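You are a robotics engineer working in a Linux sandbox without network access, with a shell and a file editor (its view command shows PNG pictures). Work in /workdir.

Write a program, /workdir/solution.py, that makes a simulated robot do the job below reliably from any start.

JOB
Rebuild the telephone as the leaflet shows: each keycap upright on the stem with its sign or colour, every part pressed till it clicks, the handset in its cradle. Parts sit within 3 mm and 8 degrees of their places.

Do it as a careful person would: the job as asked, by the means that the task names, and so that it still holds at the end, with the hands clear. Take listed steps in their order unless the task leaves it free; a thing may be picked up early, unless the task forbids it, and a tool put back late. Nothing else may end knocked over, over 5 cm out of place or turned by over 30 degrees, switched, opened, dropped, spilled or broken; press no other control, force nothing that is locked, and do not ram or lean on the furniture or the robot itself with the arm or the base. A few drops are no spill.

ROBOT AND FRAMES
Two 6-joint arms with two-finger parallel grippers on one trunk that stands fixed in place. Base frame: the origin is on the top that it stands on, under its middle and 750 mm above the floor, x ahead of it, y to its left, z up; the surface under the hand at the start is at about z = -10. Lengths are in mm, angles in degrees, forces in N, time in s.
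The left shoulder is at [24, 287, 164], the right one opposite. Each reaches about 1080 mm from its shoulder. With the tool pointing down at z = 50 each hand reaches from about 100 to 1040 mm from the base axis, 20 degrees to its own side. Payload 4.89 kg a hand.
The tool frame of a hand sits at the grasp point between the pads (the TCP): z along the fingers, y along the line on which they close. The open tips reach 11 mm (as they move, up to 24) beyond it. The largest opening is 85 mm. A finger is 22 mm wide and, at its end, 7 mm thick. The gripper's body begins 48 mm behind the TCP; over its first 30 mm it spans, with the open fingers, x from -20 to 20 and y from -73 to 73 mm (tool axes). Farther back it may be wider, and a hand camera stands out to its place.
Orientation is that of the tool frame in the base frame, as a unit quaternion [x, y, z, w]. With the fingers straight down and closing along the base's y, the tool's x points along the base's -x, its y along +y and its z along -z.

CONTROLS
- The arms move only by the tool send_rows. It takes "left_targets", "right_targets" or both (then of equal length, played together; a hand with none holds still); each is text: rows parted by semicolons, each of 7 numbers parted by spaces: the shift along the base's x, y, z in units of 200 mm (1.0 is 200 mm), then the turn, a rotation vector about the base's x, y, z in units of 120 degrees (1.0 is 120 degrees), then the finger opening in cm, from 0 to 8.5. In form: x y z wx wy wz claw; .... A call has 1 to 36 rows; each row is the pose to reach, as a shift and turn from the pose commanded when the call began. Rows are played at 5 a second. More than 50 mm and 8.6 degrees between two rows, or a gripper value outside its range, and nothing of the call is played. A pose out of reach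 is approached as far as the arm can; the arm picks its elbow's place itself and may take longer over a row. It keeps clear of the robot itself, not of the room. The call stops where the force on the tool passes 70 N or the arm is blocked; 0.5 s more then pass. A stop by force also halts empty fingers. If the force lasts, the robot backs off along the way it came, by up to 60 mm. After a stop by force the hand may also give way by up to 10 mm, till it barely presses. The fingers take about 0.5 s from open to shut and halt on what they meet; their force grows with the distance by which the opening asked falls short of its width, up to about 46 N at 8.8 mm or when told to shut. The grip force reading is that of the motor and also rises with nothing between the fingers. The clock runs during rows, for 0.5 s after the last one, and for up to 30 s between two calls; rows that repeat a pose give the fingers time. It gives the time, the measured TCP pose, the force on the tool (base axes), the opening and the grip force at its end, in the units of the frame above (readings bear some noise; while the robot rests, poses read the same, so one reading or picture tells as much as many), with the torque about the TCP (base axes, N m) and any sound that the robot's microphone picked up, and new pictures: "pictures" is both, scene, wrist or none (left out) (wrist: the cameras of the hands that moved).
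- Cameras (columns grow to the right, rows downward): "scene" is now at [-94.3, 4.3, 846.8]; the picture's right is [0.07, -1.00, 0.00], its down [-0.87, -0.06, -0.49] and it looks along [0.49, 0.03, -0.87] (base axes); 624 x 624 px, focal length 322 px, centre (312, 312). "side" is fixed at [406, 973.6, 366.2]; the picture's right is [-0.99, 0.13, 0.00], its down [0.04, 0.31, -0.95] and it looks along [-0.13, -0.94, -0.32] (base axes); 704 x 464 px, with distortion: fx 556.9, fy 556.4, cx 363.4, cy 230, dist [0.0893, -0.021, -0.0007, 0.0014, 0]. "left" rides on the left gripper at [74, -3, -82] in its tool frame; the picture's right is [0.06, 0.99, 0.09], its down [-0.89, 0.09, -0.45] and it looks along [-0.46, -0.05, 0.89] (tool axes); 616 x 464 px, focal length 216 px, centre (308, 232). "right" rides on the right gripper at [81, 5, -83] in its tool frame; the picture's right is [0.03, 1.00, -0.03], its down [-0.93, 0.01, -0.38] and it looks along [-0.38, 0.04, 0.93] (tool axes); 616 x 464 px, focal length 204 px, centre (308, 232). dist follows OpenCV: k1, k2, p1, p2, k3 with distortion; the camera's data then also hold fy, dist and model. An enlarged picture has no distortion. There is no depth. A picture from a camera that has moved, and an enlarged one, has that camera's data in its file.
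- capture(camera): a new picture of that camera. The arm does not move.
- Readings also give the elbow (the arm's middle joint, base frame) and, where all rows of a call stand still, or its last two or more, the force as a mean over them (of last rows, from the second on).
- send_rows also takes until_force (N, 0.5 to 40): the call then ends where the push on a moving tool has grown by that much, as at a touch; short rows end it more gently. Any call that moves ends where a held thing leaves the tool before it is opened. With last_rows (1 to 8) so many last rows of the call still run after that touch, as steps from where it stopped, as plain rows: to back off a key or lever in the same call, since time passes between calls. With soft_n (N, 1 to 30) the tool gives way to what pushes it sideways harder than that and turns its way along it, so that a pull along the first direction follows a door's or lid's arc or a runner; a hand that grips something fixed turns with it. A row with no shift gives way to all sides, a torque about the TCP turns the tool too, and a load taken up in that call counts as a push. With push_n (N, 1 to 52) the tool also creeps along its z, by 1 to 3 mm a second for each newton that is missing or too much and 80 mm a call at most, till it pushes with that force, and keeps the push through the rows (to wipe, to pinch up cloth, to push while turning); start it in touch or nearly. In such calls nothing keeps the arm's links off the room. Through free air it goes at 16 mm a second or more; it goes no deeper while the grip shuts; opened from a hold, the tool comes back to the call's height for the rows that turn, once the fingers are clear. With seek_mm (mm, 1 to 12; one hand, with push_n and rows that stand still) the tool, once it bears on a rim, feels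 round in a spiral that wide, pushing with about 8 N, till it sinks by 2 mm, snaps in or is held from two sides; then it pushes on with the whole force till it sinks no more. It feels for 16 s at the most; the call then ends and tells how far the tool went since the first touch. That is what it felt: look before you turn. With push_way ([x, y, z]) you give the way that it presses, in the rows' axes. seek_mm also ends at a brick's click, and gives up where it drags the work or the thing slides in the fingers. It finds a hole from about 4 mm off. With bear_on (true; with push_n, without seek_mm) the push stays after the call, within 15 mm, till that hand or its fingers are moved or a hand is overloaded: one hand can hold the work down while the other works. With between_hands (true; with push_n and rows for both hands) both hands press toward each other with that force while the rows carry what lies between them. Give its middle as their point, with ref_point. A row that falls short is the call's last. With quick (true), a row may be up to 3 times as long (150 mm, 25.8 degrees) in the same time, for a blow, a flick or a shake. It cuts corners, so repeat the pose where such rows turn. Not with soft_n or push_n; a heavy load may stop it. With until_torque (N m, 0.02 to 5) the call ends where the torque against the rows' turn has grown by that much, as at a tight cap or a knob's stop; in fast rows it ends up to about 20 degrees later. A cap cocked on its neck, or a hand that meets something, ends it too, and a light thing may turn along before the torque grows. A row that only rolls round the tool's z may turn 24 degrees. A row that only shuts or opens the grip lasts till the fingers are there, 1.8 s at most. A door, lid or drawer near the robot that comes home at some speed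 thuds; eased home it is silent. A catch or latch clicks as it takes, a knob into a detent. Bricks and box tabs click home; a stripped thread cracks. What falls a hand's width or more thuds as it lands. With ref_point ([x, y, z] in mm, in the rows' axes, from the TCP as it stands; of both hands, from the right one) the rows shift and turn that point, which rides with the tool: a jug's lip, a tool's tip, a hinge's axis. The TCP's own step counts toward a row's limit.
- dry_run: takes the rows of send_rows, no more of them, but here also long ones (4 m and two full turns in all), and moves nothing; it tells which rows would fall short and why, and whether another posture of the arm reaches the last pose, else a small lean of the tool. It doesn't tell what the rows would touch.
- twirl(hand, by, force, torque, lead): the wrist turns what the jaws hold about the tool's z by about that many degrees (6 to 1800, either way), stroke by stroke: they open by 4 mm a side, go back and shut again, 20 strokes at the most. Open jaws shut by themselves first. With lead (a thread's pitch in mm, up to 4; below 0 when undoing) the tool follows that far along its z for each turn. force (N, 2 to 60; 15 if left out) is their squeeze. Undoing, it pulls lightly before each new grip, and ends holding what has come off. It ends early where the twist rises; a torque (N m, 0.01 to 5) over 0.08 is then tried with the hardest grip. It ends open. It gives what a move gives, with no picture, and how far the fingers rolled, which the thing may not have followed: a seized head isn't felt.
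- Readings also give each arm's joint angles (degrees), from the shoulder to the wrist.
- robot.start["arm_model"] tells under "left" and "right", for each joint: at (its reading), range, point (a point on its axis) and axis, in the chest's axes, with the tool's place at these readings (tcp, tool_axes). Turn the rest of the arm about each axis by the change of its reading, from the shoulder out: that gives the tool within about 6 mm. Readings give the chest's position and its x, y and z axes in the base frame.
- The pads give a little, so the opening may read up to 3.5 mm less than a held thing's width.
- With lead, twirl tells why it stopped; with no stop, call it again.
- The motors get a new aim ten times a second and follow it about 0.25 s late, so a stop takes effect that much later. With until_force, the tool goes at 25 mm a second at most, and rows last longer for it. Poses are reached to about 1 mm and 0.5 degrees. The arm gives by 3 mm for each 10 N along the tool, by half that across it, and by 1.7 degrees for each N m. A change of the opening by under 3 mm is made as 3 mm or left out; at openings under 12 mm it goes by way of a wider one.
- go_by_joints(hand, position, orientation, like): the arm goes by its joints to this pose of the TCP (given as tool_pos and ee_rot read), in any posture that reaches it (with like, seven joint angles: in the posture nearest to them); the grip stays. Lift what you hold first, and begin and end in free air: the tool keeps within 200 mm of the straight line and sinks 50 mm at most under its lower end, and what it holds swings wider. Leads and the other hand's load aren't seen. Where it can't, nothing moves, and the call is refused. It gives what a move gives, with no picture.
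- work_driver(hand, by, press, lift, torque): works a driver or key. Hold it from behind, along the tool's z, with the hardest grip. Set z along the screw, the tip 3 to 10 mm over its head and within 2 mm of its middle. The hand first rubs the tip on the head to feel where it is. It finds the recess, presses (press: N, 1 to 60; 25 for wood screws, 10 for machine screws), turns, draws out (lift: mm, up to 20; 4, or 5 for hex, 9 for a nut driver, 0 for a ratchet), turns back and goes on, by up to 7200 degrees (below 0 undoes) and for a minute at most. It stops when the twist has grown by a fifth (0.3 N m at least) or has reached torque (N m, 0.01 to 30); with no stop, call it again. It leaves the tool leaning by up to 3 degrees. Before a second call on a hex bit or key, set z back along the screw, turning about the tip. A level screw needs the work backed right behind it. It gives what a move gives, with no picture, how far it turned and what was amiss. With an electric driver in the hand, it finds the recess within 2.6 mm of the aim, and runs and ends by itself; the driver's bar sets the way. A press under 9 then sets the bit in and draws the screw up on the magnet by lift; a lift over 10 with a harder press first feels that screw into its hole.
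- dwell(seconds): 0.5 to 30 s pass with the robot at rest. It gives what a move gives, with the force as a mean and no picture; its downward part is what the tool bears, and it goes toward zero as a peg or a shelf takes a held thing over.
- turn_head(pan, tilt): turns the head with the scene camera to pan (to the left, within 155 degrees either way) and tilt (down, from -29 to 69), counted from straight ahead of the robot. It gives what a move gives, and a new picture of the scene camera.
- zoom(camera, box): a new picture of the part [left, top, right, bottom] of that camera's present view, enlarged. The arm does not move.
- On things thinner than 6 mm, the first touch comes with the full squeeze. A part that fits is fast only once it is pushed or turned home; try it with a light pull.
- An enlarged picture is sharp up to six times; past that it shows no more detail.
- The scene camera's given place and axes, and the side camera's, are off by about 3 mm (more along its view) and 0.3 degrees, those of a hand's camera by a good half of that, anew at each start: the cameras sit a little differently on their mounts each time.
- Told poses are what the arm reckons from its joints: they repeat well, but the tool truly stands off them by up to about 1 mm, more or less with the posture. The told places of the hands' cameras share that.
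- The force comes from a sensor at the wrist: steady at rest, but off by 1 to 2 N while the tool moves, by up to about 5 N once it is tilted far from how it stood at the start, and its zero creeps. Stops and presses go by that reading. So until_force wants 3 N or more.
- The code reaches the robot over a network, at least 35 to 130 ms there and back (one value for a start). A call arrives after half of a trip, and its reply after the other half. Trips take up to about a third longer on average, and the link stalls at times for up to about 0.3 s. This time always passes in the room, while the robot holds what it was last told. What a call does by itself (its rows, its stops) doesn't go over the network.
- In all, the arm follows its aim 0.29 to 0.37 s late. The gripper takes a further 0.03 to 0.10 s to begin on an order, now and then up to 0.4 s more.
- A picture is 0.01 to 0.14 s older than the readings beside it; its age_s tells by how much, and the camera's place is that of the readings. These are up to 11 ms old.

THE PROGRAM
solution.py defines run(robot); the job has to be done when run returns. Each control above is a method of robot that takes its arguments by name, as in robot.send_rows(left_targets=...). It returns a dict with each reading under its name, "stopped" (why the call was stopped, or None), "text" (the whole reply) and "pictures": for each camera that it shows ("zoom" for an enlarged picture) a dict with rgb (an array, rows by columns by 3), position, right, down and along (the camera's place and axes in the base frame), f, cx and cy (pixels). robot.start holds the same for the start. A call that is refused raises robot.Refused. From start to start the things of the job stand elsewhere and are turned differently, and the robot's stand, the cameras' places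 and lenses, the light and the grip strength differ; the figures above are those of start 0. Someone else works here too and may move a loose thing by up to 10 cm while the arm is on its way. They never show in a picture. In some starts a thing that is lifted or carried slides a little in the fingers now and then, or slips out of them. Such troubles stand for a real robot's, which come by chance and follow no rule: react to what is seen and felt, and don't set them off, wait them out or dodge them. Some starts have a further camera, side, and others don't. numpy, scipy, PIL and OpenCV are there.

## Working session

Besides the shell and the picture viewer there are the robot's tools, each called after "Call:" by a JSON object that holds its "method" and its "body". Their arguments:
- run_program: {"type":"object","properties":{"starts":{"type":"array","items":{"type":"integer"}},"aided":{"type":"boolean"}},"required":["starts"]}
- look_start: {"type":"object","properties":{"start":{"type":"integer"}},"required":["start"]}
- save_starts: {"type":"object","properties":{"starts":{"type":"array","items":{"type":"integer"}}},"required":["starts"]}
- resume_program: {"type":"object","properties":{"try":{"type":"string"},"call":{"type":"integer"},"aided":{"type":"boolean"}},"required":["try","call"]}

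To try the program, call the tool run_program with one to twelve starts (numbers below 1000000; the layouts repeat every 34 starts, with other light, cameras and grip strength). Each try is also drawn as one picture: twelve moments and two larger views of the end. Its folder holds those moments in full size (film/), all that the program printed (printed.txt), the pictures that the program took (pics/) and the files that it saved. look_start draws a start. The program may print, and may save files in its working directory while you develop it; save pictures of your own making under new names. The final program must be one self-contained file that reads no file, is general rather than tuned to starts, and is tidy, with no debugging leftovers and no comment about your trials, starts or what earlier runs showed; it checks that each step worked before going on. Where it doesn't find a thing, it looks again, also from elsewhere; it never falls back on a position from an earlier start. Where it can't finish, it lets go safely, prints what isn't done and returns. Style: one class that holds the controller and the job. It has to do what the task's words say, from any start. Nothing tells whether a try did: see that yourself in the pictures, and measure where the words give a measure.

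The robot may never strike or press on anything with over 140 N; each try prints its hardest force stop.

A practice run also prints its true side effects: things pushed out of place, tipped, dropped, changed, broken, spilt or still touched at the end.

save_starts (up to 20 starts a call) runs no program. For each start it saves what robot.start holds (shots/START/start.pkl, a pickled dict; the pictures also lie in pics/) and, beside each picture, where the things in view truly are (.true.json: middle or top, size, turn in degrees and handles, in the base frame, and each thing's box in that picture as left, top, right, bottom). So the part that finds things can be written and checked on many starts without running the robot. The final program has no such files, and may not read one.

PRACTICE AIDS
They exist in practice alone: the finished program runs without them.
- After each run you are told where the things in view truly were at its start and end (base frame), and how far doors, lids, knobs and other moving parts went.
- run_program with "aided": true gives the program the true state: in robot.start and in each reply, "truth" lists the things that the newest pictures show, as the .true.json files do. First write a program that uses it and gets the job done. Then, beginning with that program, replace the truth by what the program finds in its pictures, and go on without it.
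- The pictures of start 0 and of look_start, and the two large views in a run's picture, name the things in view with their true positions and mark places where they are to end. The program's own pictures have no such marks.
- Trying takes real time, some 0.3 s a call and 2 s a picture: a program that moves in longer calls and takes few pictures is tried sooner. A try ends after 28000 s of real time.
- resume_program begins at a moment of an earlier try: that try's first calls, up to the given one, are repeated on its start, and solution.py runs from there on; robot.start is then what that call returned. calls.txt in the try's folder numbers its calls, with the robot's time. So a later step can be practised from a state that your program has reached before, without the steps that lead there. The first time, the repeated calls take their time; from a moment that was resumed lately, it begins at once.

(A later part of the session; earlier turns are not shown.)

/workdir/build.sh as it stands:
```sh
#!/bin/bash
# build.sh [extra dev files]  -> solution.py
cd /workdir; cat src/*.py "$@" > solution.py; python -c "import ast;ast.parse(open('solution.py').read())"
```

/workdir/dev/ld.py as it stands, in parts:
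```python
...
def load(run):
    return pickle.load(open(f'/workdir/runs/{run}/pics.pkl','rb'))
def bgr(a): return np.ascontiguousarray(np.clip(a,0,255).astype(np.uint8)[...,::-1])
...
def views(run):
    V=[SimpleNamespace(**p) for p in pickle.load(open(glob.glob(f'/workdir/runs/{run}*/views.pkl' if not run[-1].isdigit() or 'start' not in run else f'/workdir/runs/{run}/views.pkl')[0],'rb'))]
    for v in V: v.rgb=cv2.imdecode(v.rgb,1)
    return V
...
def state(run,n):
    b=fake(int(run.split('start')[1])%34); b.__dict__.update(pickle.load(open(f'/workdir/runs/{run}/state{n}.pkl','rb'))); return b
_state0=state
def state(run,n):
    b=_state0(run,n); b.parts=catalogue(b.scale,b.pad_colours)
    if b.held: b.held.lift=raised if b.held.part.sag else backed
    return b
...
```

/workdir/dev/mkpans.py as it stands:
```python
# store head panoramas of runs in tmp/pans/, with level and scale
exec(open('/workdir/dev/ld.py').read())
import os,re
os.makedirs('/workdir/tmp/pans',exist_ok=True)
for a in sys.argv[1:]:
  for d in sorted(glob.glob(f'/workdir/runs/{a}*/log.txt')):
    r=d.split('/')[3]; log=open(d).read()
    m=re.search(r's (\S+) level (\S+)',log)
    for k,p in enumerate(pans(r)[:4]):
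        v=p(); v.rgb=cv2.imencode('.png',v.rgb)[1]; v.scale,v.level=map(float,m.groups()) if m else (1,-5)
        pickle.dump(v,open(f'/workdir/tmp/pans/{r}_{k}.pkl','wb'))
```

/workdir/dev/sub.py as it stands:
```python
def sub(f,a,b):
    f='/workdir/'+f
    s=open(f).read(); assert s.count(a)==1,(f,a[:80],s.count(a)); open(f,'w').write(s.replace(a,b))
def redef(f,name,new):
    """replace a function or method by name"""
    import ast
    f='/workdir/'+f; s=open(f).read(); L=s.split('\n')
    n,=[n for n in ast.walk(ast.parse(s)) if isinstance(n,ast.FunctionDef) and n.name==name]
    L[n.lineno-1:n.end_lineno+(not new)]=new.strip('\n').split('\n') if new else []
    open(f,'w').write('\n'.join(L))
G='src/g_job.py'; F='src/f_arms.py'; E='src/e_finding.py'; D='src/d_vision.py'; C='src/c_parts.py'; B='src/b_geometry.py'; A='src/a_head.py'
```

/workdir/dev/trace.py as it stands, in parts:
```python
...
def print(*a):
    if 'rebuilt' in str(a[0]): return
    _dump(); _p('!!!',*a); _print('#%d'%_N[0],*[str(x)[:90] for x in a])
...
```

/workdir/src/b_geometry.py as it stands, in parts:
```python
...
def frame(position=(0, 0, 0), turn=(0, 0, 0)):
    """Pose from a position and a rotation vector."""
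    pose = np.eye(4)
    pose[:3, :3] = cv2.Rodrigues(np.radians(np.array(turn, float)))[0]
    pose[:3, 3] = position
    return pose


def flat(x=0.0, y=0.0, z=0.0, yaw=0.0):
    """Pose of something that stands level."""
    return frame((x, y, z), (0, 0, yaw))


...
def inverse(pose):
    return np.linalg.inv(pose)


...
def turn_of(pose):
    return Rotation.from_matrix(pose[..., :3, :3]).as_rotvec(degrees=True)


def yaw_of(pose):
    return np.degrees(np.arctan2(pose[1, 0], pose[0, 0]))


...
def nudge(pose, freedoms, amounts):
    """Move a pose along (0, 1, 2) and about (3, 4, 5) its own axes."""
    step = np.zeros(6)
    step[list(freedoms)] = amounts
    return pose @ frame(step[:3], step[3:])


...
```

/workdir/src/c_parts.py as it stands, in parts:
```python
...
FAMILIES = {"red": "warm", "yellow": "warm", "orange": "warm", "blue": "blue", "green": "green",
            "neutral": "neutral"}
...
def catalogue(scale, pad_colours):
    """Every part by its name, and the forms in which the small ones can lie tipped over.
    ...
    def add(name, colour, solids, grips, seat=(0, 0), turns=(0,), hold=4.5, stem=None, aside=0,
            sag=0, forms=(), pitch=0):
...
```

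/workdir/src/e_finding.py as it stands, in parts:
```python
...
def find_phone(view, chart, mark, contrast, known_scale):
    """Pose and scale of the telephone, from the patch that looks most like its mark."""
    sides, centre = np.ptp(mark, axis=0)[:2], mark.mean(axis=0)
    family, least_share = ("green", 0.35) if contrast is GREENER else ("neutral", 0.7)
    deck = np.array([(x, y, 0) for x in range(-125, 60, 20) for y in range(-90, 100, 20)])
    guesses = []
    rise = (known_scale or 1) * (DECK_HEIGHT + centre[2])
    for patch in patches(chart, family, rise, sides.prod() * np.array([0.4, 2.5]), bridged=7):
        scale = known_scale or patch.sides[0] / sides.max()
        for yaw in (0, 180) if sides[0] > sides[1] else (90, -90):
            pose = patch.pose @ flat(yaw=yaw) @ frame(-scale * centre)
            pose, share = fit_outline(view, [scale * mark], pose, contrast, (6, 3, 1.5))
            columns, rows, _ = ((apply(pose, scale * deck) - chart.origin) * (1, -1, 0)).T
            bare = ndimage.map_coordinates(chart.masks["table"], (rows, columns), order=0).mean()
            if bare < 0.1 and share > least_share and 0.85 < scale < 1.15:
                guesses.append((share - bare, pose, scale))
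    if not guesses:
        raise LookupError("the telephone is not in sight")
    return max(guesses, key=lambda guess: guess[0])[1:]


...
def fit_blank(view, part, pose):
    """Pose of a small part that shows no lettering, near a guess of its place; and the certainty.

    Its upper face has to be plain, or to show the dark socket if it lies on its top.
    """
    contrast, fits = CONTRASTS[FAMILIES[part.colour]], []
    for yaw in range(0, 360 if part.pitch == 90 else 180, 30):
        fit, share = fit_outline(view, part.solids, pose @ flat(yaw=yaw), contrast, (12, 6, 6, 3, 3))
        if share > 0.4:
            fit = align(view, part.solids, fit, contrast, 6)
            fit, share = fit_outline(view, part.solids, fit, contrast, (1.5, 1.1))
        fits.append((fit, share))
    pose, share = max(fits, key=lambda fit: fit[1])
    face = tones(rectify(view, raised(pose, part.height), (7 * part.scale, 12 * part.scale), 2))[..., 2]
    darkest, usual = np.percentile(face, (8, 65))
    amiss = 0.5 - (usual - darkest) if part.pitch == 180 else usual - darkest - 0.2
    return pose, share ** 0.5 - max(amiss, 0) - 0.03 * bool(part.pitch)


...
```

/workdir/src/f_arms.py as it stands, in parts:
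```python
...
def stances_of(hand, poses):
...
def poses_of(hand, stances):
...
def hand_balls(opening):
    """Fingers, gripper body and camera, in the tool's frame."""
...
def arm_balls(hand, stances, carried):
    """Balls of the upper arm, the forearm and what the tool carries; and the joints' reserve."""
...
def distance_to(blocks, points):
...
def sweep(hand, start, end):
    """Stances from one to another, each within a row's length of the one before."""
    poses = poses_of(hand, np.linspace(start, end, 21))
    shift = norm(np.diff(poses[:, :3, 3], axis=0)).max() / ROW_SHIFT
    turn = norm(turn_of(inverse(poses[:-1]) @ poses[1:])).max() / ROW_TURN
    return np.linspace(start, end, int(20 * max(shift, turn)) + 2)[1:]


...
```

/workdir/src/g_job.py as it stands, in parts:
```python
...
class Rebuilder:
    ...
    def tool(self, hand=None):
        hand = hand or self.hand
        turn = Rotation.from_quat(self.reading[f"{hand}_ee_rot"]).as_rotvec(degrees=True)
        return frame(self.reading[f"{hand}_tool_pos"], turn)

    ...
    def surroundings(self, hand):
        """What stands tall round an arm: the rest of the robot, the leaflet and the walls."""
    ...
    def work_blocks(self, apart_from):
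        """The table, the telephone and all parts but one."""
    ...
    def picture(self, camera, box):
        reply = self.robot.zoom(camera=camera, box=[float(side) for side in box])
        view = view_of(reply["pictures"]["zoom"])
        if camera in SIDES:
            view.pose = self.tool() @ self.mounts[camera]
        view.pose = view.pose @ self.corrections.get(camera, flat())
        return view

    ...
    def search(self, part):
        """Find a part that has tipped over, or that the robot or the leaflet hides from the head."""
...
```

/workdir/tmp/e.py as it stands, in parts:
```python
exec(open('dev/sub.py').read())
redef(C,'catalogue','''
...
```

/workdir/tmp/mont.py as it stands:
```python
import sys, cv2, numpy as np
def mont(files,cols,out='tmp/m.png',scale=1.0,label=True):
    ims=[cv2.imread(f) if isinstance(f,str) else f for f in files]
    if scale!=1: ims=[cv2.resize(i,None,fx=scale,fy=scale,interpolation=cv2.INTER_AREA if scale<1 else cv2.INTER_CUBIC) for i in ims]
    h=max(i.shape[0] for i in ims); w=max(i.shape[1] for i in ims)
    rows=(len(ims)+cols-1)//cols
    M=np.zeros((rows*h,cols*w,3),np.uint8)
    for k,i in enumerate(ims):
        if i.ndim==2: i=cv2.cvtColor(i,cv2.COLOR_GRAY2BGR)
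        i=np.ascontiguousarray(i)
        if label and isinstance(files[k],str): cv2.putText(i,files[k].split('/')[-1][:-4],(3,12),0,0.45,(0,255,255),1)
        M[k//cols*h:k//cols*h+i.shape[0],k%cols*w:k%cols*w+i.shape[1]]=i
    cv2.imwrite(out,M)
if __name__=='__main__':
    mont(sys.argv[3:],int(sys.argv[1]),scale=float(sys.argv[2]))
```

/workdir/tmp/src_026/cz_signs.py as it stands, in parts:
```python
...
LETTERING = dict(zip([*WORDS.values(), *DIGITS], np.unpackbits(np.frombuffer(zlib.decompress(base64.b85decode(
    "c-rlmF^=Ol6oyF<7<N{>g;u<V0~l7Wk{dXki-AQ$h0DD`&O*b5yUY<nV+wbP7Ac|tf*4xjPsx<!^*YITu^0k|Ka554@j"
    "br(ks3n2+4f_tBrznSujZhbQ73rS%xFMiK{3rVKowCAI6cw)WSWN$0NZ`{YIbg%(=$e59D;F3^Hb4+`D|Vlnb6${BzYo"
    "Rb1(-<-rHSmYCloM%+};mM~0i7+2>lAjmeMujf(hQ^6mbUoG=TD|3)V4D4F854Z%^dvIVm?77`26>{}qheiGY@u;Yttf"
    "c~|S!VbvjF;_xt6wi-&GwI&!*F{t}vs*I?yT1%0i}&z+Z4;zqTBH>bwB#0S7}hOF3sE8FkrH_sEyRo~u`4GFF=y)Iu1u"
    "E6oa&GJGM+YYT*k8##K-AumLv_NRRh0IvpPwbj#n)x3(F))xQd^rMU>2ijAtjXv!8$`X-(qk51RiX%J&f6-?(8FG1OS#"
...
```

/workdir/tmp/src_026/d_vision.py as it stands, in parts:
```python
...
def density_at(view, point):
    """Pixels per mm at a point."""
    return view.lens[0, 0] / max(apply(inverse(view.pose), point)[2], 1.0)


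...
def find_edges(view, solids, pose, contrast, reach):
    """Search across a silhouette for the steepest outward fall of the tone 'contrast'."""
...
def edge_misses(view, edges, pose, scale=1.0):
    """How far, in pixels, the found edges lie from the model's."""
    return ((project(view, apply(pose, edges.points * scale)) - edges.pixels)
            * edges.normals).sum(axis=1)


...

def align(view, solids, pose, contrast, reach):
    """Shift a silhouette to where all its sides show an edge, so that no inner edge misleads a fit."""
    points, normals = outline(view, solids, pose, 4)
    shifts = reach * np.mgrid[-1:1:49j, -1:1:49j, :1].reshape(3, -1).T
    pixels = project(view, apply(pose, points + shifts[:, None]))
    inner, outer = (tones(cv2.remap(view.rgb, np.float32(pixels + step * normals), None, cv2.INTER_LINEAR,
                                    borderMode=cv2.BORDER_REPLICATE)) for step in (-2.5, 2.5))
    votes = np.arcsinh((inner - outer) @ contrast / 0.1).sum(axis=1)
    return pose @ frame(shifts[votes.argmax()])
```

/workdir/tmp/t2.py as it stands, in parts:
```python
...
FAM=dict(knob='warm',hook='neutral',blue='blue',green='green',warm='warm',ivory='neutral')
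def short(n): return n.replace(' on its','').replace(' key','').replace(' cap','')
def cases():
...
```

Call:
{"method": "run_program", "body": {"starts": [0,3,4,6], "aided": true}}

```text
start 0: the program ran to its end; ended at 1171 s after 691 calls; force stops 0; side effects: none; picture: runs/028_start0/film.png
truly, at the start (base frame, mm): telephone base middle [316.0, 115.0, 10.0], turned -87.0 degrees; washed handset middle [453.0, 411.0, 7.0], turned -177.0 degrees; one keycap middle [259.0, 357.0, -3.0], turned 57.0 degrees; two keycap middle [171.0, 416.0, -3.0], turned -175.0 degrees; three keycap middle [411.0, -35.0, -3.0], turned -83.0 degrees; four keycap middle [196.0, 345.0, -3.0], turned 63.0 degrees; five keycap middle [179.0, 114.0, -3.0], turned -23.0 degrees; six keycap middle [467.0, -46.0, -3.0], turned -5.0 degrees; seven keycap middle [279.0, -202.0, -3.0], turned 145.0 degrees; eight keycap middle [138.0, 22.0, -3.0], turned -39.0 degrees; nine keycap middle [284.0, 315.0, -3.0], turned -89.0 degrees; star keycap middle [151.0, 288.0, -3.0], turned 52.0 degrees; zero keycap middle [267.0, -29.0, -3.0], turned -37.0 degrees; hash keycap middle [330.0, 447.0, -3.0], turned 140.0 degrees; help keycap middle [224.0, -44.0, -3.0], turned -146.0 degrees; reception keycap middle [96.0, 242.0, -3.0], turned -123.0 degrees
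truly, at the end (base frame, mm): telephone base middle [316.0, 115.0, 10.0], turned -87.0 degrees; washed handset middle [312.0, 187.0, 39.0], turned 93.0 degrees; one keycap middle [314.0, 110.0, 29.0], turned -87.0 degrees; two keycap middle [316.0, 78.0, 29.0], turned -87.0 degrees; three keycap middle [317.0, 46.0, 29.0], turned -87.0 degrees; four keycap middle [289.0, 108.0, 29.0], turned -87.0 degrees; five keycap middle [290.0, 76.0, 29.0], turned -87.0 degrees; six keycap middle [292.0, 45.0, 29.0], turned -86.0 degrees; seven keycap middle [263.0, 107.0, 29.0], turned -87.0 degrees; eight keycap middle [265.0, 75.0, 29.0], turned -87.0 degrees; nine keycap middle [266.0, 43.0, 29.0], turned -87.0 degrees; star keycap middle [238.0, 106.0, 29.0], turned -87.0 degrees; zero keycap middle [239.0, 74.0, 29.0], turned -87.0 degrees; hash keycap middle [241.0, 42.0, 29.0], turned -87.0 degrees; help keycap middle [373.0, 123.0, 29.0], turned -87.0 degrees; reception keycap middle [375.0, 95.0, 29.0], turned -87.0 degrees
#572 knob: it has rolled away
#608 knob: it has rolled away
seated 20 t=1171 real=1012 cpu=168

start 3: the program ran to its end; ended at 969 s after 588 calls; force stops 0; side effects: none; picture: runs/028_start3/film.png
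truly, at the start (base frame, mm): telephone base middle [322.0, 10.0, 15.0], turned -95.0 degrees; washed handset middle [233.0, 432.0, 12.0], turned -65.0 degrees; one keycap middle [281.0, -230.0, 2.0], turned -86.0 degrees; two keycap middle [454.0, -244.0, 2.0], turned -18.0 degrees; three keycap middle [328.0, 150.0, 2.0], turned -174.0 degrees; four keycap middle [231.0, -127.0, 2.0], turned 85.0 degrees; five keycap middle [306.0, -157.0, 2.0], turned 20.0 degrees; six keycap middle [269.0, 164.0, 2.0], turned -162.0 degrees; seven keycap middle [113.0, -94.0, 2.0], turned -118.0 degrees; eight keycap middle [392.0, 293.0, 2.0], turned 47.0 degrees; nine keycap middle [174.0, -124.0, 2.0], turned 62.0 degrees; star keycap middle [127.0, 78.0, 2.0], turned -20.0 degrees; zero keycap middle [311.0, 203.0, 2.0], turned 47.0 degrees; hash keycap middle [227.0, 302.0, 2.0], turned -86.0 degrees; help keycap middle [149.0, 246.0, 2.0], turned -42.0 degrees; reception keycap middle [135.0, -46.0, 2.0], turned -111.0 degrees
truly, at the end (base frame, mm): telephone base middle [321.0, 9.0, 15.0], turned -95.0 degrees; washed handset middle [327.0, 77.0, 43.0], turned -95.0 degrees; one keycap middle [319.0, 4.0, 33.0], turned -94.0 degrees; two keycap middle [316.0, -26.0, 33.0], turned -96.0 degrees; three keycap middle [313.0, -57.0, 33.0], turned -96.0 degrees; four keycap middle [295.0, 6.0, 33.0], turned -95.0 degrees; five keycap middle [292.0, -24.0, 33.0], turned -95.0 degrees; six keycap middle [289.0, -54.0, 33.0], turned -95.0 degrees; seven keycap middle [270.0, 9.0, 33.0], turned -95.0 degrees; eight keycap middle [268.0, -22.0, 33.0], turned -95.0 degrees; nine keycap middle [265.0, -52.0, 33.0], turned -95.0 degrees; star keycap middle [246.0, 11.0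, 33.0], turned -96.0 degrees; zero keycap middle [243.0, -20.0, 33.0], turned 85.0 degrees; hash keycap middle [241.0, -50.0, 33.0], turned 85.0 degrees; help keycap middle [377.0, 9.0, 33.0], turned -96.0 degrees; reception keycap middle [374.0, -18.0, 33.0], turned -95.0 degrees
seated 20 t=969 real=832 cpu=88

start 4: the program ran to its end; ended at 1067 s after 647 calls; force stops 0; side effects: none; picture: runs/028_start4/film.png
truly, at the start (base frame, mm): telephone base middle [297.0, 10.0, 16.0], turned 15.0 degrees; washed handset middle [231.0, 369.0, 13.0], turned -91.0 degrees; one keycap middle [256.0, -358.0, 2.0], turned -78.0 degrees; two keycap middle [431.0, -270.0, 2.0], turned -143.0 degrees; three keycap middle [247.0, 199.0, 2.0], turned 23.0 degrees; four keycap middle [429.0, 263.0, 2.0], turned 129.0 degrees; five keycap middle [224.0, 148.0, 2.0], turned -175.0 degrees; six keycap middle [197.0, 256.0, 2.0], turned -19.0 degrees; seven keycap middle [153.0, -46.0, 2.0], turned -128.0 degrees; eight keycap middle [150.0, -155.0, 2.0], turned 68.0 degrees; nine keycap middle [393.0, 181.0, 2.0], turned -7.0 degrees; star keycap middle [321.0, -205.0, 2.0], turned 50.0 degrees; zero keycap middle [310.0, -170.0, 2.0], turned -43.0 degrees; hash keycap middle [135.0, 19.0, 2.0], turned -82.0 degrees; help keycap middle [11.0, 99.0, 2.0], turned -15.0 degrees; reception keycap middle [169.0, 206.0, 2.0], turned 48.0 degrees
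truly, at the end (base frame, mm): telephone base middle [296.0, 10.0, 16.0], turned 15.0 degrees; washed handset middle [225.0, -9.0, 46.0], turned -165.0 degrees; one keycap middle [302.0, 9.0, 35.0], turned 15.0 degrees; two keycap middle [334.0, 17.0, 35.0], turned 15.0 degrees; three keycap middle [366.0, 26.0, 35.0], turned 15.0 degrees; four keycap middle [308.0, -17.0, 35.0], turned 14.0 degrees; five keycap middle [340.0, -8.0, 35.0], turned 15.0 degrees; six keycap middle [373.0, 0.0, 35.0], turned 16.0 degrees; seven keycap middle [315.0, -42.0, 35.0], turned 14.0 degrees; eight keycap middle [347.0, -34.0, 35.0], turned 14.0 degrees; nine keycap middle [379.0, -26.0, 35.0], turned 15.0 degrees; star keycap middle [322.0, -68.0, 35.0], turned 15.0 degrees; zero keycap middle [354.0, -59.0, 35.0], turned 15.0 degrees; hash keycap middle [386.0, -51.0, 35.0], turned 15.0 degrees; help keycap middle [276.0, 67.0, 35.0], turned 15.0 degrees; reception keycap middle [304.0, 74.0, 35.0], turned 15.0 degrees
cannot tip 7
#522 hook cap: it is not where it was
seated 20 t=1067 real=901 cpu=130

start 6: the program ran to its end; ended at 225 s after 137 calls; force stops 0; side effects: tel seven is still touched; picture: runs/028_start6/film.png
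truly, at the start (base frame, mm): telephone base middle [341.0, -48.0, 16.0], turned -84.0 degrees; washed handset middle [257.0, 311.0, 13.0], turned -72.0 degrees; one keycap middle [316.0, 226.0, 3.0], turned 110.0 degrees; two keycap middle [364.0, -256.0, 3.0], turned 19.0 degrees; three keycap middle [264.0, -280.0, 3.0], turned 98.0 degrees; four keycap middle [284.0, 193.0, 3.0], turned -37.0 degrees; five keycap middle [253.0, 139.0, 3.0], turned -39.0 degrees; six keycap middle [423.0, 357.0, 3.0], turned 147.0 degrees; seven keycap middle [129.0, -82.0, 3.0], turned -100.0 degrees; eight keycap middle [321.0, -261.0, 3.0], turned -161.0 degrees; nine keycap middle [141.0, -330.0, 3.0], turned 82.0 degrees; star keycap middle [303.0, -200.0, 3.0], turned 129.0 degrees; zero keycap middle [57.0, 246.0, 3.0], turned -63.0 degrees; hash keycap middle [204.0, 117.0, 3.0], turned -90.0 degrees; help keycap middle [369.0, 146.0, 3.0], turned 16.0 degrees; reception keycap middle [147.0, 29.0, 3.0], turned -113.0 degrees
truly, at the end (base frame, mm): telephone base middle [341.0, -47.0, 16.0], turned -84.0 degrees; washed handset middle [257.0, 311.0, 13.0], turned -72.0 degrees; one keycap middle [316.0, 226.0, 3.0], turned 110.0 degrees; two keycap middle [591.0, -301.0, 6.0], turned -1.0 degrees; three keycap middle [264.0, -280.0, 3.0], turned 98.0 degrees; four keycap middle [284.0, 193.0, 3.0], turned -37.0 degrees; five keycap middle [253.0, 139.0, 3.0], turned -39.0 degrees; six keycap middle [423.0, 357.0, 3.0], turned 147.0 degrees; seven keycap middle [410.0, -269.0, 75.0], turned -90.0 degrees; eight keycap middle [321.0, -261.0, 3.0], turned -161.0 degrees; nine keycap middle [141.0, -330.0, 3.0], turned 82.0 degrees; star keycap middle [303.0,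 -200.0, 3.0], turned 129.0 degrees; hash keycap middle [204.0, 117.0, 3.0], turned -90.0 degrees; help keycap middle [369.0, 146.0, 3.0], turned 16.0 degrees; reception keycap middle [169.0, -210.0, 3.0], turned -90.0 degrees; housekeeping keycap middle [171.0, 150.0, 6.0], turned 90.0 degrees
#58 ('hook cap', 90, 1) no hand can get at it
#135 ('7', 90, 1) the arm fell short
                         ~~~~~~~~~~~^^
  File "solution.py", line 1401, in free_hand
    self.set_down()
    ~~~~~~~~~~~~~^^
  File "solution.py", line 1509, in g
    r=f(s,*a,**k)
  File "solution.py", line 1368, in set_down
    self.travel(raised(place @ grip, CRUISE + part.sag))
    ~~~~~~~~~~~^^^^^^^^^^^^^^^^^^^^^^^^^^^^^^^^^^^^^^^^^
  File "solution.py", line 934, in travel
    self.go(poses_of(self.hand, stances), opening)
    ~~~~~~~^^^^^^^^^^^^^^^^^^^^^^^^^^^^^^^^^^^^^^^
  File "solution.py", line 922, in go
    raise RuntimeError("the arm fell short")
RuntimeError: the arm fell short

seated 0 t=225 real=186 cpu=19
```

```bash
cd /workdir && python dev/mkpans.py 028; rm -rf runs/028*/pics; tail -14 runs/028_start6/log.txt | cut -c1-330; cat > tmp/t6.py <<'EOF'
exec(open('/workdir/dev/ld.py').read())
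for n in (135,137):
    b=state('028_start6',n); print(b.hand,[s for h,s in b.bad_stances],stances_of(b.hand,b.tool()),b.reading[b.hand+'_joint angles'] if b.hand+'_joint angles' in b.reading else [k for k in b.reading]); print(b.reading['text'][:200])
EOF
python tmp/t6.py; tail -3 runs/028_start6/calls.txt | cut -c1-300
```

```text
      #131 t=213.6 l n=5 [135.6, -82.6, 25.2] F [-1.4, 0.7, -0.3] w 26.0   
      #132 t=214.9 l n=2 [135.7, -82.6, 25.2] F [-1.4, 0.6, -0.1] w 16.9   
  > seen_grip
  < seen_grip (7.8 -0.0 27.5|-0.0) d0.0
      #133 t=216.3 l n=3 [171.7, -89.2, 90.2] F [-1.7, 0.5, -0.9] w 16.9   
  < pick held (7.8 -0.0 27.5|-0.0)
  > set_down
      route via 1
      #134 t=220.3 l n=15 [418.3, -210.3, 86.0] F [1.0, 1.2, -1.3] w 16.9   
      #135 t=222.0 l n=5 [418.8, -211.5, 39.4] F [1.5, 0.9, -1.9] w 16.9   {'the left forearm leant on something, up to 29 N': ''}
!!! ('7', 90, 1) the arm fell short
      #136 t=223.3 l n=3 [418.7, -210.2, 85.6] F [1.4, 0.9, -2.0] w 16.9   {'the left forearm leant on something, up to 30 N': ''}
  > set_down
      #137 t=224.9 l n=4 [388.2, -268.5, 81.8] F [1.7, 1.0, -1.2] w 16.9   
left [array([[ -64.77,  633.3 ,   35.78,  -36.44,   51.57, -133.3 ]])] [[ -64.82  634.43   39.4   -36.77   51.73 -133.23]] [64.8, 52.2, 0.0, 93.9, 182.9, 141.7, -133.3]
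t: 222.0
left_tool_pos: [418.8, -211.5, 39.4]
left_ee_rot: [0.865, 0.002, 0.502, 0.002]
left_wrist_force: [1.5, 0.9, -1.9]
left_mean force: [1.68, 0.82, -1.57]
left_wrist_torque: [-0.06, -0.16, 0.0]
l
left [array([[ -64.77,  633.3 ,   35.78,  -36.44,   51.57, -133.3 ]]), array([[ -69.2 ,  687.2 ,   85.78,  -31.59,   54.06, -127.22]])] [[ -69.1   685.76   81.8   -31.31   53.67 -127.31]] [69.1, 50.5, 0.0, 85.5, 167.3, 143.7, -127.2]
t: 224.9
left_tool_pos: [388.2, -268.5, 81.8]
left_ee_rot: [0.868, -0.002, 0.497, -0.001]
left_wrist_force: [1.7, 1.0, -1.2]
left_mean force: [1.66, 0.63, -1.49]
left_wrist_torque: [-0.07, -0.04, -0.0
135 222.0 s send_rows
136 223.3 s send_rows
137 224.9 s send_rows
```

```bash
cd /workdir && sed -n '/> mount knob/,$p' runs/028_start0/log.txt | grep -E "examine|!!!|pic |> (set_down|insert|mount)" | head -30 | cut -c1-120; echo; sed -n '/> mount hook cap/,$p' runs/028_start4/log.txt | grep -E "examine|!!!|pic |> (set_down|insert|mount)|< survey" | head -24 | cut -c1-220
```

```text
  > mount knob
      pic 139 #559
      examine knob on its side (410.9 267.6 -10.0|134.8) 0.956
  > set_down
      pic 140 #572
      examine knob (230.4 540.4 -10.0|135.0) 0.796
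!!! knob: it has rolled away
  > mount knob
      pic 141 #593
      examine knob on its top (231.8 536.2 -10.0|46.5) 0.948
      pic 142 #595
      examine knob on its top (231.0 539.6 -10.0|55.6) 0.855
  > set_down
      pic 143 #608
      examine warm key on its top (544.8 534.1 -10.0|135.2) 0.417
!!! knob: it has rolled away
  > mount knob
      pic 144 #629
      examine knob (553.3 543.4 -10.0|33.8) 0.988
  > insert
      pic 145 #635
  > mount hook cap
      pic 146 #649
      examine hook cap on its side (469.7 1.6 -10.0|-128.8) 0.970
  > set_down
      pic 147 #661
      examine hook cap (289.8 -269.4 -10.0|-42.4) 1.000
      pic 148 #663
      examine hook cap (289.5 -269.1 -10.0|-42.4) 1.000
  > insert

  > mount hook cap
      pic 102 #522
      examine hook cap (627.8 205.0 -3.9|109.2) 0.671
!!! hook cap: it is not where it was
  < survey phone (334.0 17.2 29.2|14.8) s 1.036 missing ['knob', 'hook cap'] {'hook cap on its side': '(25.0 -599.0 -3.9|89.6)', 'handset': '(228.3 370.9 -3.9|89.7)', 'knob on its side': '(471.8 -210.7 -3.9|132.3)', 'hoo
  > mount knob
      pic 103 #543
      examine knob on its side (470.6 -209.9 -3.9|134.7) 0.970
  > set_down
      pic 104 #555
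      examine knob (194.1 -178.6 -3.9|-123.2) 0.894
      pic 105 #557
      examine knob (193.7 -178.3 -3.9|-106.2) 0.970
      pic 106 #559
      examine knob (193.7 -178.3 -3.9|-89.9) 0.970
      pic 107 #561
      examine knob (193.8 -178.2 -3.9|-72.1) 0.970
      pic 108 #563
      examine knob (193.7 -178.2 -3.9|-46.3) 0.971
  > insert
      pic 109 #569
  > mount hook cap
      pic 110 #577
      examine hook cap on its top (576.9 -299.6 -3.9|-167.8) 0.970
```

```bash
cd /workdir && cat > tmp/t6.py <<'EOF'
exec(open('/workdir/dev/ld.py').read())
for n in (135,137):
    b=state('028_start6',n); st=stances_of(b.hand,b.tool())
    up,lo,to,_=arm_balls(b.hand,st,hand_balls(17))
    print([l for l in b.reading['text'].split('\n') if not l.startswith(('right_','left_w','left_g','left_f','left_m','chest','head'))])
    print(np.c_[lo[0],distance_to(b.work_blocks(None),lo[0,:,:3])-lo[0,:,3],distance_to(b.surroundings(b.hand),lo[0,:,:3])-lo[0,:,3]][8:])
print(b.phone,b.scale,b.level)
EOF
python tmp/t6.py; grep -l "leant" runs/*/log.txt; grep -h "leant" runs/02[0-8]*/log.txt | cut -c1-200 | head
```

```text
['t: 222.0', 'left_tool_pos: [418.8, -211.5, 39.4]', 'left_ee_rot: [0.865, 0.002, 0.502, 0.002]', 'left_joint angles: [64.8, 52.2, 0.0, 93.9, 182.9, 141.7, -133.3]', 'left_elbow: [196.0, 112.8, 425.2]', "left joints allow a turn about the tool's z of: [40.0, -300.0]", 'the left forearm leant on something, up to 29 N']
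runs/028_start6/log.txt
      #122 t=199.4 l n=5 [568.4, -301.3, 25.0] F [1.6, 1.2, -1.6] w 13.3   {'the left forearm leant on something, up to 20 N': ''}
      #123 t=200.7 l n=2 [568.4, -300.5, 22.9] F [1.8, 0.9, -1.4] w 17.2   {'the left forearm leant on something, up to 20 N': ''}
      #124 t=201.9 l n=3 [568.0, -299.9, 84.2] F [1.7, 0.7, -1.8] w 17.2   {'the left forearm leant on something, up to 12 N': ''}
      #135 t=222.0 l n=5 [418.8, -211.5, 39.4] F [1.5, 0.9, -1.9] w 16.9   {'the left forearm leant on something, up to 29 N': ''}
      #136 t=223.3 l n=3 [418.7, -210.2, 85.6] F [1.4, 0.9, -2.0] w 16.9   {'the left forearm leant on something, up to 30 N': ''}Traceback (most recent call last):
  File "/workdir/tmp/t6.py", line 6, in <module>
    print(np.c_[lo[0],distance_to(b.work_blocks(None),lo[0,:,:3])-lo[0,:,3],distance_to(b.surroundings(b.hand),lo[0,:,:3])-lo[0,:,3]][8:])
                                  ~~~~~~~~~~~~~^^^^^^
  File "<string>", line 985, in work_blocks
KeyError: 'xknob'
```

View /workdir/runs/028_start6/film.png

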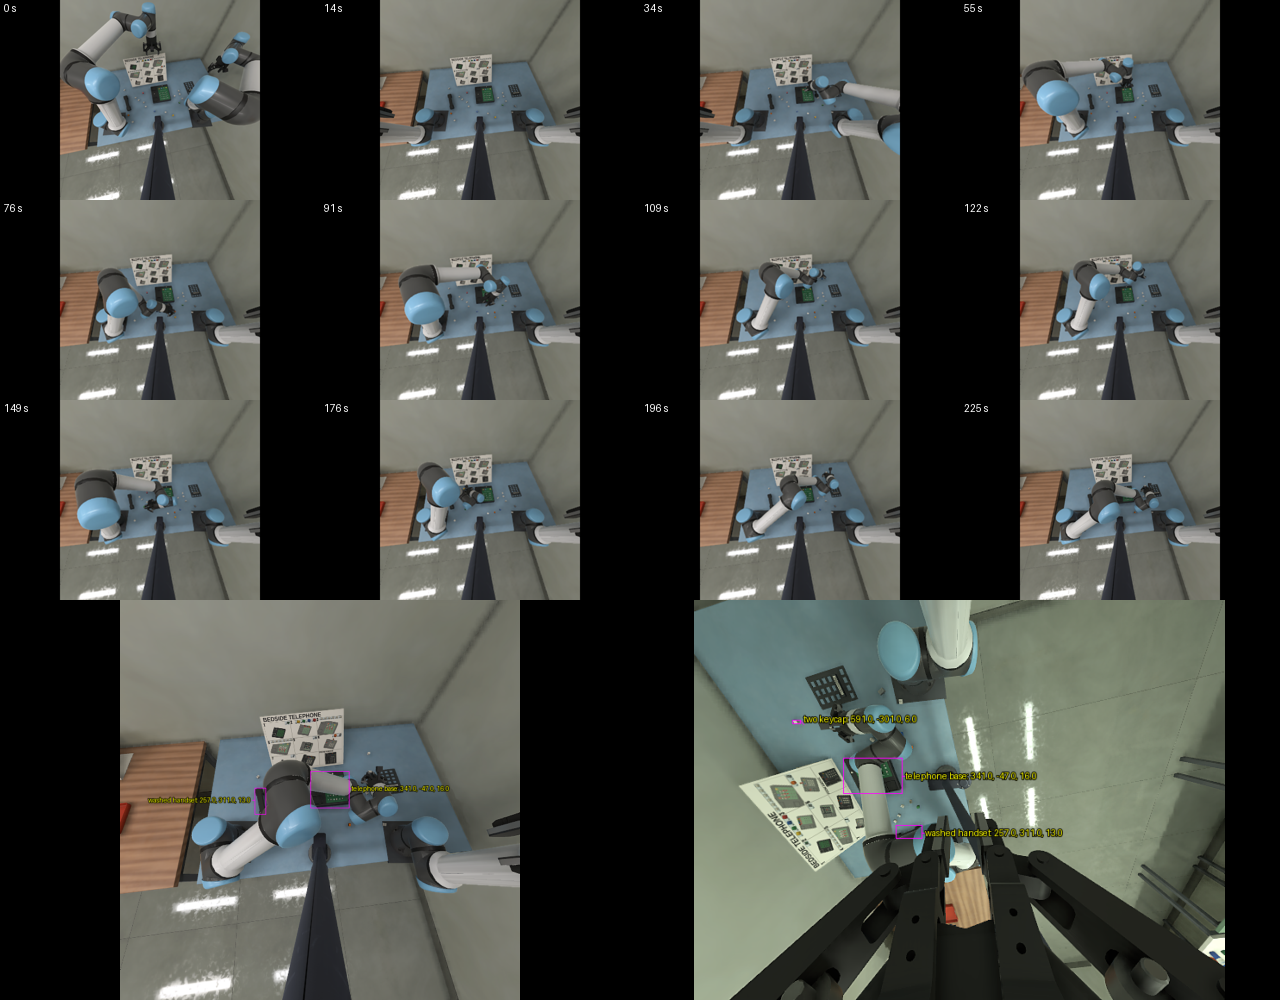

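```bash
cd /workdir && cat > tmp/t6.py <<'EOF'
exec(open('/workdir/dev/ld.py').read())
b=_state0('028_start6',135); T=b.tool(); T2=T.copy(); T2[:3,3]=(568.4,-301.3,25); b2=_state0('028_start6',137)
print([l for l in b2.reading['text'].split('\n') if not l.startswith(('right_','left_w','left_g','left_f','left_m','chest','head'))])
for T in (T,T2,b2.tool()):
    st=stances_of(b.hand,T); print(st)
    up,lo,to,_=arm_balls(b.hand,st,hand_balls(17))
    print(np.c_[lo[0],distance_to(b.work_blocks(None),lo[0,:,:3])-lo[0,:,3],distance_to(b.surroundings(b.hand),lo[0,:,:3])-lo[0,:,3]][[0,1,5,9,10,11,13,16]], (distance_to(b.surroundings(b.hand),up[0,3:,:3])-up[0,3:,3]))
print(b.phone[:3,3],b.scale,b.level,b.leaflet[0][:3,3],yaw_of(b.leaflet[0]),b.leaflet[1])
EOF
python tmp/t6.py; ls runs/028_start6/film
```

```text
['t: 224.9', 'left_tool_pos: [388.2, -268.5, 81.8]', 'left_ee_rot: [0.868, -0.002, 0.497, -0.001]', 'left_joint angles: [69.1, 50.5, 0.0, 85.5, 167.3, 143.7, -127.2]', 'left_elbow: [170.0, 110.9, 433.9]', "left joints allow a turn about the tool's z of: [40.0, -300.0]"]
[[ -64.82  634.43   39.4   -36.77   51.73 -133.23]]
[[ 139.42   86.57  424.85   66.    338.11  110.25]
 [ 193.72  112.1   424.85   66.    332.55  169.14]
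 [ 231.34   39.13  302.88   52.    214.72  185.17]
 [ 277.89  -59.87  140.25   52.     59.45  155.98]
 [ 289.53  -84.62   99.59   52.     18.79  170.03]
 [ 250.61 -102.92   99.59   50.     20.79  141.08]
 [ 174.6  -138.66   99.59   50.     40.58   98.64]
 [ 208.68 -211.15  159.46   48.     99.91  133.99]] [73.5  86.99 57.72 42.45 43.55]
[[ -57.63  768.62   25.    -43.21   47.1  -141.69]]
[[ 211.28   50.54  325.67   66.    225.03  152.53]
 [ 261.96   82.66  325.67   66.    226.82  209.16]
 [ 325.26  -11.61  232.27   52.    146.25  200.85]
 [ 406.28 -139.44  107.73   52.     26.92   90.45]
 [ 426.53 -171.4    76.59   52.      6.3    63.98]
 [ 390.21 -194.42   76.59   50.     20.87  103.8 ]
 [ 319.26 -239.39   76.59   50.     15.8   167.86]
 [ 358.28 -300.95  145.06   48.     92.72  189.29]] [81.59 85.44 71.65 72.   90.72]
[[ -69.1   685.76   81.8   -31.31   53.67 -127.31]]
[[ 111.63   88.62  434.27   66.    354.9    88.14]
 [ 167.68  110.03  434.27   66.    344.99  146.84]
 [ 206.92   15.69  328.54   52.    242.12  157.82]
 [ 255.51 -111.51  187.57   52.    106.76  162.14]
 [ 267.65 -143.32  152.33   52.     71.52  176.89]
 [ 227.48 -158.66  152.33   50.     75.73  155.5 ]
 [ 149.01 -188.63  152.33   50.     90.69  121.34]
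 [ 179.49 -268.44  204.3    48.    149.68   73.  ]] [72.72 89.14 54.7  30.6  21.79]
[342.18 -82.39  27.31] 0.9327097050052366 -2.5472634475769915 [488.5   64.29  -2.55] 8.14957046508789 416.20306
00_0s.png
01_14s.png
02_34s.png
03_55s.png
04_76s.png
05_91s.png
06_109s.png
07_122s.png
08_149s.png
09_176s.png
10_196s.png
11_225s.png
```

```bash
cd /workdir && cat > tmp/t7.py <<'EOF'
exec(open('/workdir/dev/ld.py').read())
ims=[]
V=views('028_start0'); ims+=[bgr(V[i].rgb) for i in (139,140,141,142,143,144)]
V=views('028_start4'); ims+=[bgr(V[i].rgb) for i in (102,104)]
mont(ims,4,scale=.7)
EOF
python tmp/t7.py; cat > dev/t_dry.py <<'EOF'
def run(robot):
    r=robot.start; T=frame(r['left_tool_pos'],Rotation.from_quat(r['left_ee_rot']).as_rotvec(degrees=True))
    s0=stances_of('left',T)[0]
    for d in ((-.1,1.4,4,-.3,.4,0),(-4,0,0,0,0,0),(0,0,0,0,6,0),(0,0,0,-8,0,0),(0,40,0,0,0,0),(0,0,30,0,0,0),(0,0,0,0,0,20),(0,0,0,0,0,-20)):
        poses=poses_of('left',sweep('left',s0,s0+d))
        rows=[[*(p[:3,3]-T[:3,3])/200,*turn_of(p@inverse(T))/120,0] for p in poses]
        print(d,robot.dry_run(left_targets=";".join(" ".join(f"{x:.5f}" for x in row) for row in rows))['text'][:250])
EOF
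./build.sh dev/t_dry.py
```

```text
(no output)
```

View /workdir/tmp/m.png

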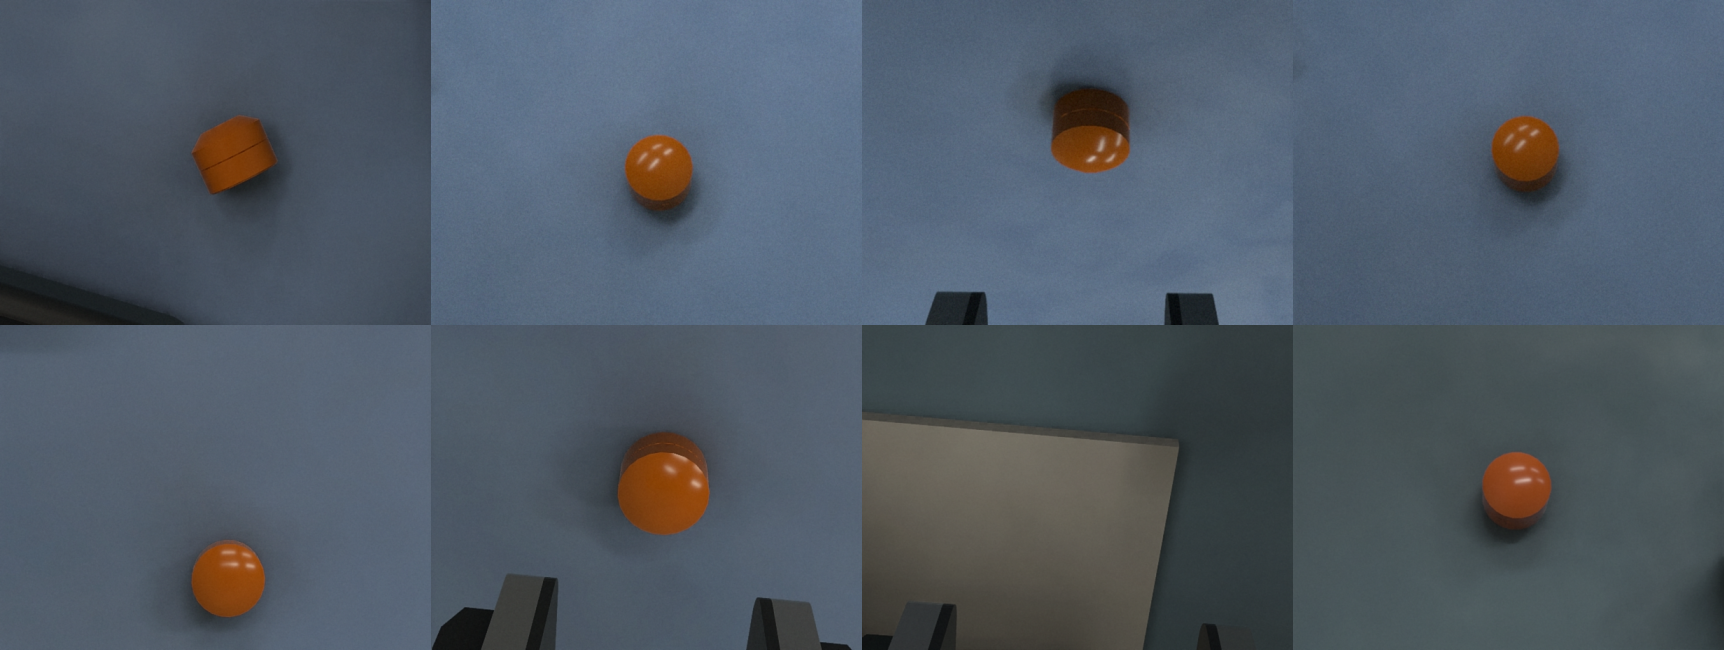

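Call:
{"method": "resume_program", "body": {"try": "028_start6", "call": 137, "aided": true}}

```text
start 6: the program ran to its end; ended at 225 s after 8 calls; force stops 0; side effects: tel seven is still touched; picture: runs/029_start6/film.png
truly, at the start (base frame, mm): telephone base middle [341.0, -48.0, 16.0], turned -84.0 degrees; washed handset middle [257.0, 311.0, 13.0], turned -72.0 degrees; one keycap middle [316.0, 226.0, 3.0], turned 110.0 degrees; two keycap middle [364.0, -256.0, 3.0], turned 19.0 degrees; three keycap middle [264.0, -280.0, 3.0], turned 98.0 degrees; four keycap middle [284.0, 193.0, 3.0], turned -37.0 degrees; five keycap middle [253.0, 139.0, 3.0], turned -39.0 degrees; six keycap middle [423.0, 357.0, 3.0], turned 147.0 degrees; seven keycap middle [129.0, -82.0, 3.0], turned -100.0 degrees; eight keycap middle [321.0, -261.0, 3.0], turned -161.0 degrees; nine keycap middle [141.0, -330.0, 3.0], turned 82.0 degrees; star keycap middle [303.0, -200.0, 3.0], turned 129.0 degrees; zero keycap middle [57.0, 246.0, 3.0], turned -63.0 degrees; hash keycap middle [204.0, 117.0, 3.0], turned -90.0 degrees; help keycap middle [369.0, 146.0, 3.0], turned 16.0 degrees; reception keycap middle [147.0, 29.0, 3.0], turned -113.0 degrees
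truly, at the end (base frame, mm): telephone base middle [341.0, -47.0, 16.0], turned -84.0 degrees; washed handset middle [257.0, 311.0, 13.0], turned -72.0 degrees; one keycap middle [316.0, 226.0, 3.0], turned 110.0 degrees; two keycap middle [591.0, -301.0, 6.0], turned -1.0 degrees; three keycap middle [264.0, -280.0, 3.0], turned 98.0 degrees; four keycap middle [284.0, 193.0, 3.0], turned -37.0 degrees; five keycap middle [253.0, 139.0, 3.0], turned -39.0 degrees; six keycap middle [423.0, 357.0, 3.0], turned 147.0 degrees; seven keycap middle [410.0, -269.0, 75.0], turned -90.0 degrees; eight keycap middle [321.0, -261.0, 3.0], turned -161.0 degrees; nine keycap middle [141.0, -330.0, 3.0], turned 82.0 degrees; star keycap middle [303.0, -200.0, 3.0], turned 129.0 degrees; hash keycap middle [204.0, 117.0, 3.0], turned -90.0 degrees; help keycap middle [369.0, 146.0, 3.0], turned 16.0 degrees; reception keycap middle [169.0, -210.0, 3.0], turned -90.0 degrees; housekeeping keycap middle [171.0, 150.0, 6.0], turned 90.0 degrees
(-0.1, 1.4, 4, -0.3, 0.4, 0) every row is in reach
(-4, 0, 0, 0, 0, 0) every row is in reach
(0, 0, 0, 0, 6, 0) every row is in reach
(0, 0, 0, -8, 0, 0) every row is in reach
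(0, 40, 0, 0, 0, 0) every row is in reach
(0, 0, 30, 0, 0, 0) every row is in reach
(0, 0, 0, 0, 0, 20) every row is in reach
(0, 0, 0, 0, 0, -20) every row is in reach
```

```bash
cd /workdir && python - <<'EOF'
exec(open('dev/sub.py').read())
redef(D,'fit_outline','''
def fit_outline(view, solids, pose, contrast, reaches, freedoms=(0, 1, 5), halo=0):
    """Move convex solids until their silhouette lies on the picture's edges.

    Blur may grow or shrink the silhouette all round by up to 'halo' pixels.
    Returns the pose and the share of the silhouette that agrees with the picture.
    """
    def misses(x):
        return edge_misses(view, edges, nudge(pose, freedoms, x[1:])) + halo * np.tanh(x[0])

    for reach in reaches:
        edges = find_edges(view, solids, pose, contrast, reach)
        if len(edges.points) < 8:
            return pose, 0.0
        slack = max(0.4, 0.2 * reach * density_at(view, pose[:3, 3]))
        best = least_squares(lambda x: np.append(misses(x), 0.02 * x), np.zeros(len(freedoms) + 1),
                             loss="cauchy", f_scale=slack, max_nfev=15).x
        share = (abs(misses(best)) < max(1.5, 2 * slack)).sum() / edges.sought
        pose = nudge(pose, freedoms, best[1:])
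    return pose, share
''')
sub(D,"\n\n\n\ndef align","\n\n\ndef align")
sub(E,"contrast, (1.5, 1.1))","contrast, (1.5, 1.1), halo=HALO)")
EOF
cat > tmp/t8.py <<'EOF'
__name__='x'; exec(open('/workdir/tmp/t2.py').read())
import re,os
if not os.path.exists('tmp/blank.pkl'):
    C_=[(f'27_{s} {i}',l,v,fam,pose) for s,i,l,v,fam,pose in cases()]
    for f in sorted(glob.glob('runs/02[1268]_*/log.txt')):
        run=f.split('/')[1]; L=open(f).read().split('\n'); V=None; seen=set()
        for k,l in enumerate(L):
            m=re.search(r'(?:< measure|examine) (knob|hook cap)( on its top)? \((\S+) (\S+) (\S+)\|',l)
            if m and (not m[2] or m[1]=='knob'):
                i=int(re.search(r'pic (\d+)',[x for x in L[k-12:k] if ' pic ' in x][-1])[1]); V=V or views(run)
                if m[1] in seen and run!='028_start0' or (run,i) in (('028_start4',102),('028_start0',143)): continue
                seen.add(m[1]); C_.append((f'{run[1:3]}_{run[9:]} {i}',short(m[1]),V[i],FAM[short(m[1])],flat(float(m[3])+2,float(m[4])-1,float(m[5]),10)))
    for c in C_: c[2].truth=None
    pickle.dump(C_,open('tmp/blank.pkl','wb'))
C_=pickle.load(open('tmp/blank.pkl','rb')); HALO=float(sys.argv[1]); S=[]
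for n,l,v,fam,pose in C_:
    parts=catalogue(v.scale,['red','blue','green','yellow'])
    out=sorted([(fit_blank(v,p,pose)[1],short(p.name)) for p in parts.values() if FAMILIES.get(p.colour)==fam and p.name not in LETTERING and p.name!='knob on its end'])[::-1]
    good=[c for c,k in out if k==l][0]; bad=[o for o in out if o[1]!=l][0]; S.append((good,good-bad[0]))
    if good<0.89 or good-bad[0]<0.06: print(n,l,'%.2f'%good,'vs %.2f %s'%bad)
print(HALO,len(S),np.percentile(S,[0,10,50],axis=0).T)
EOF
export OMP_NUM_THREADS=1; python tmp/t8.py 2 > tmp/o0 & sleep 45; python tmp/t8.py 0 > tmp/o1; wait; cat tmp/o0 tmp/o1
```

```text
28_0 140 knob 0.75 vs 0.85 knob top
28_0 141 knob 0.72 vs 0.92 knob top
28_0 142 knob 0.80 vs 0.73 knob top
28_4 12 hook 0.85 vs 0.80 hook side
28_6 10 knob 0.83 vs 0.76 knob top
2.0 43 [[ 0.72  0.86  0.97]
 [-0.2   0.07  0.17]]
27_4 24 ivory side 0.83 vs 0.84 hook end
28_0 140 knob 0.72 vs 0.87 knob top
28_0 141 knob 0.75 vs 0.91 knob top
28_0 142 knob 0.79 vs 0.81 knob top
28_4 12 hook 0.84 vs 0.78 hook side
28_6 10 knob 0.86 vs 0.78 knob top
0.0 43 [[ 0.72  0.84  0.97]
 [-0.16  0.06  0.22]]
```

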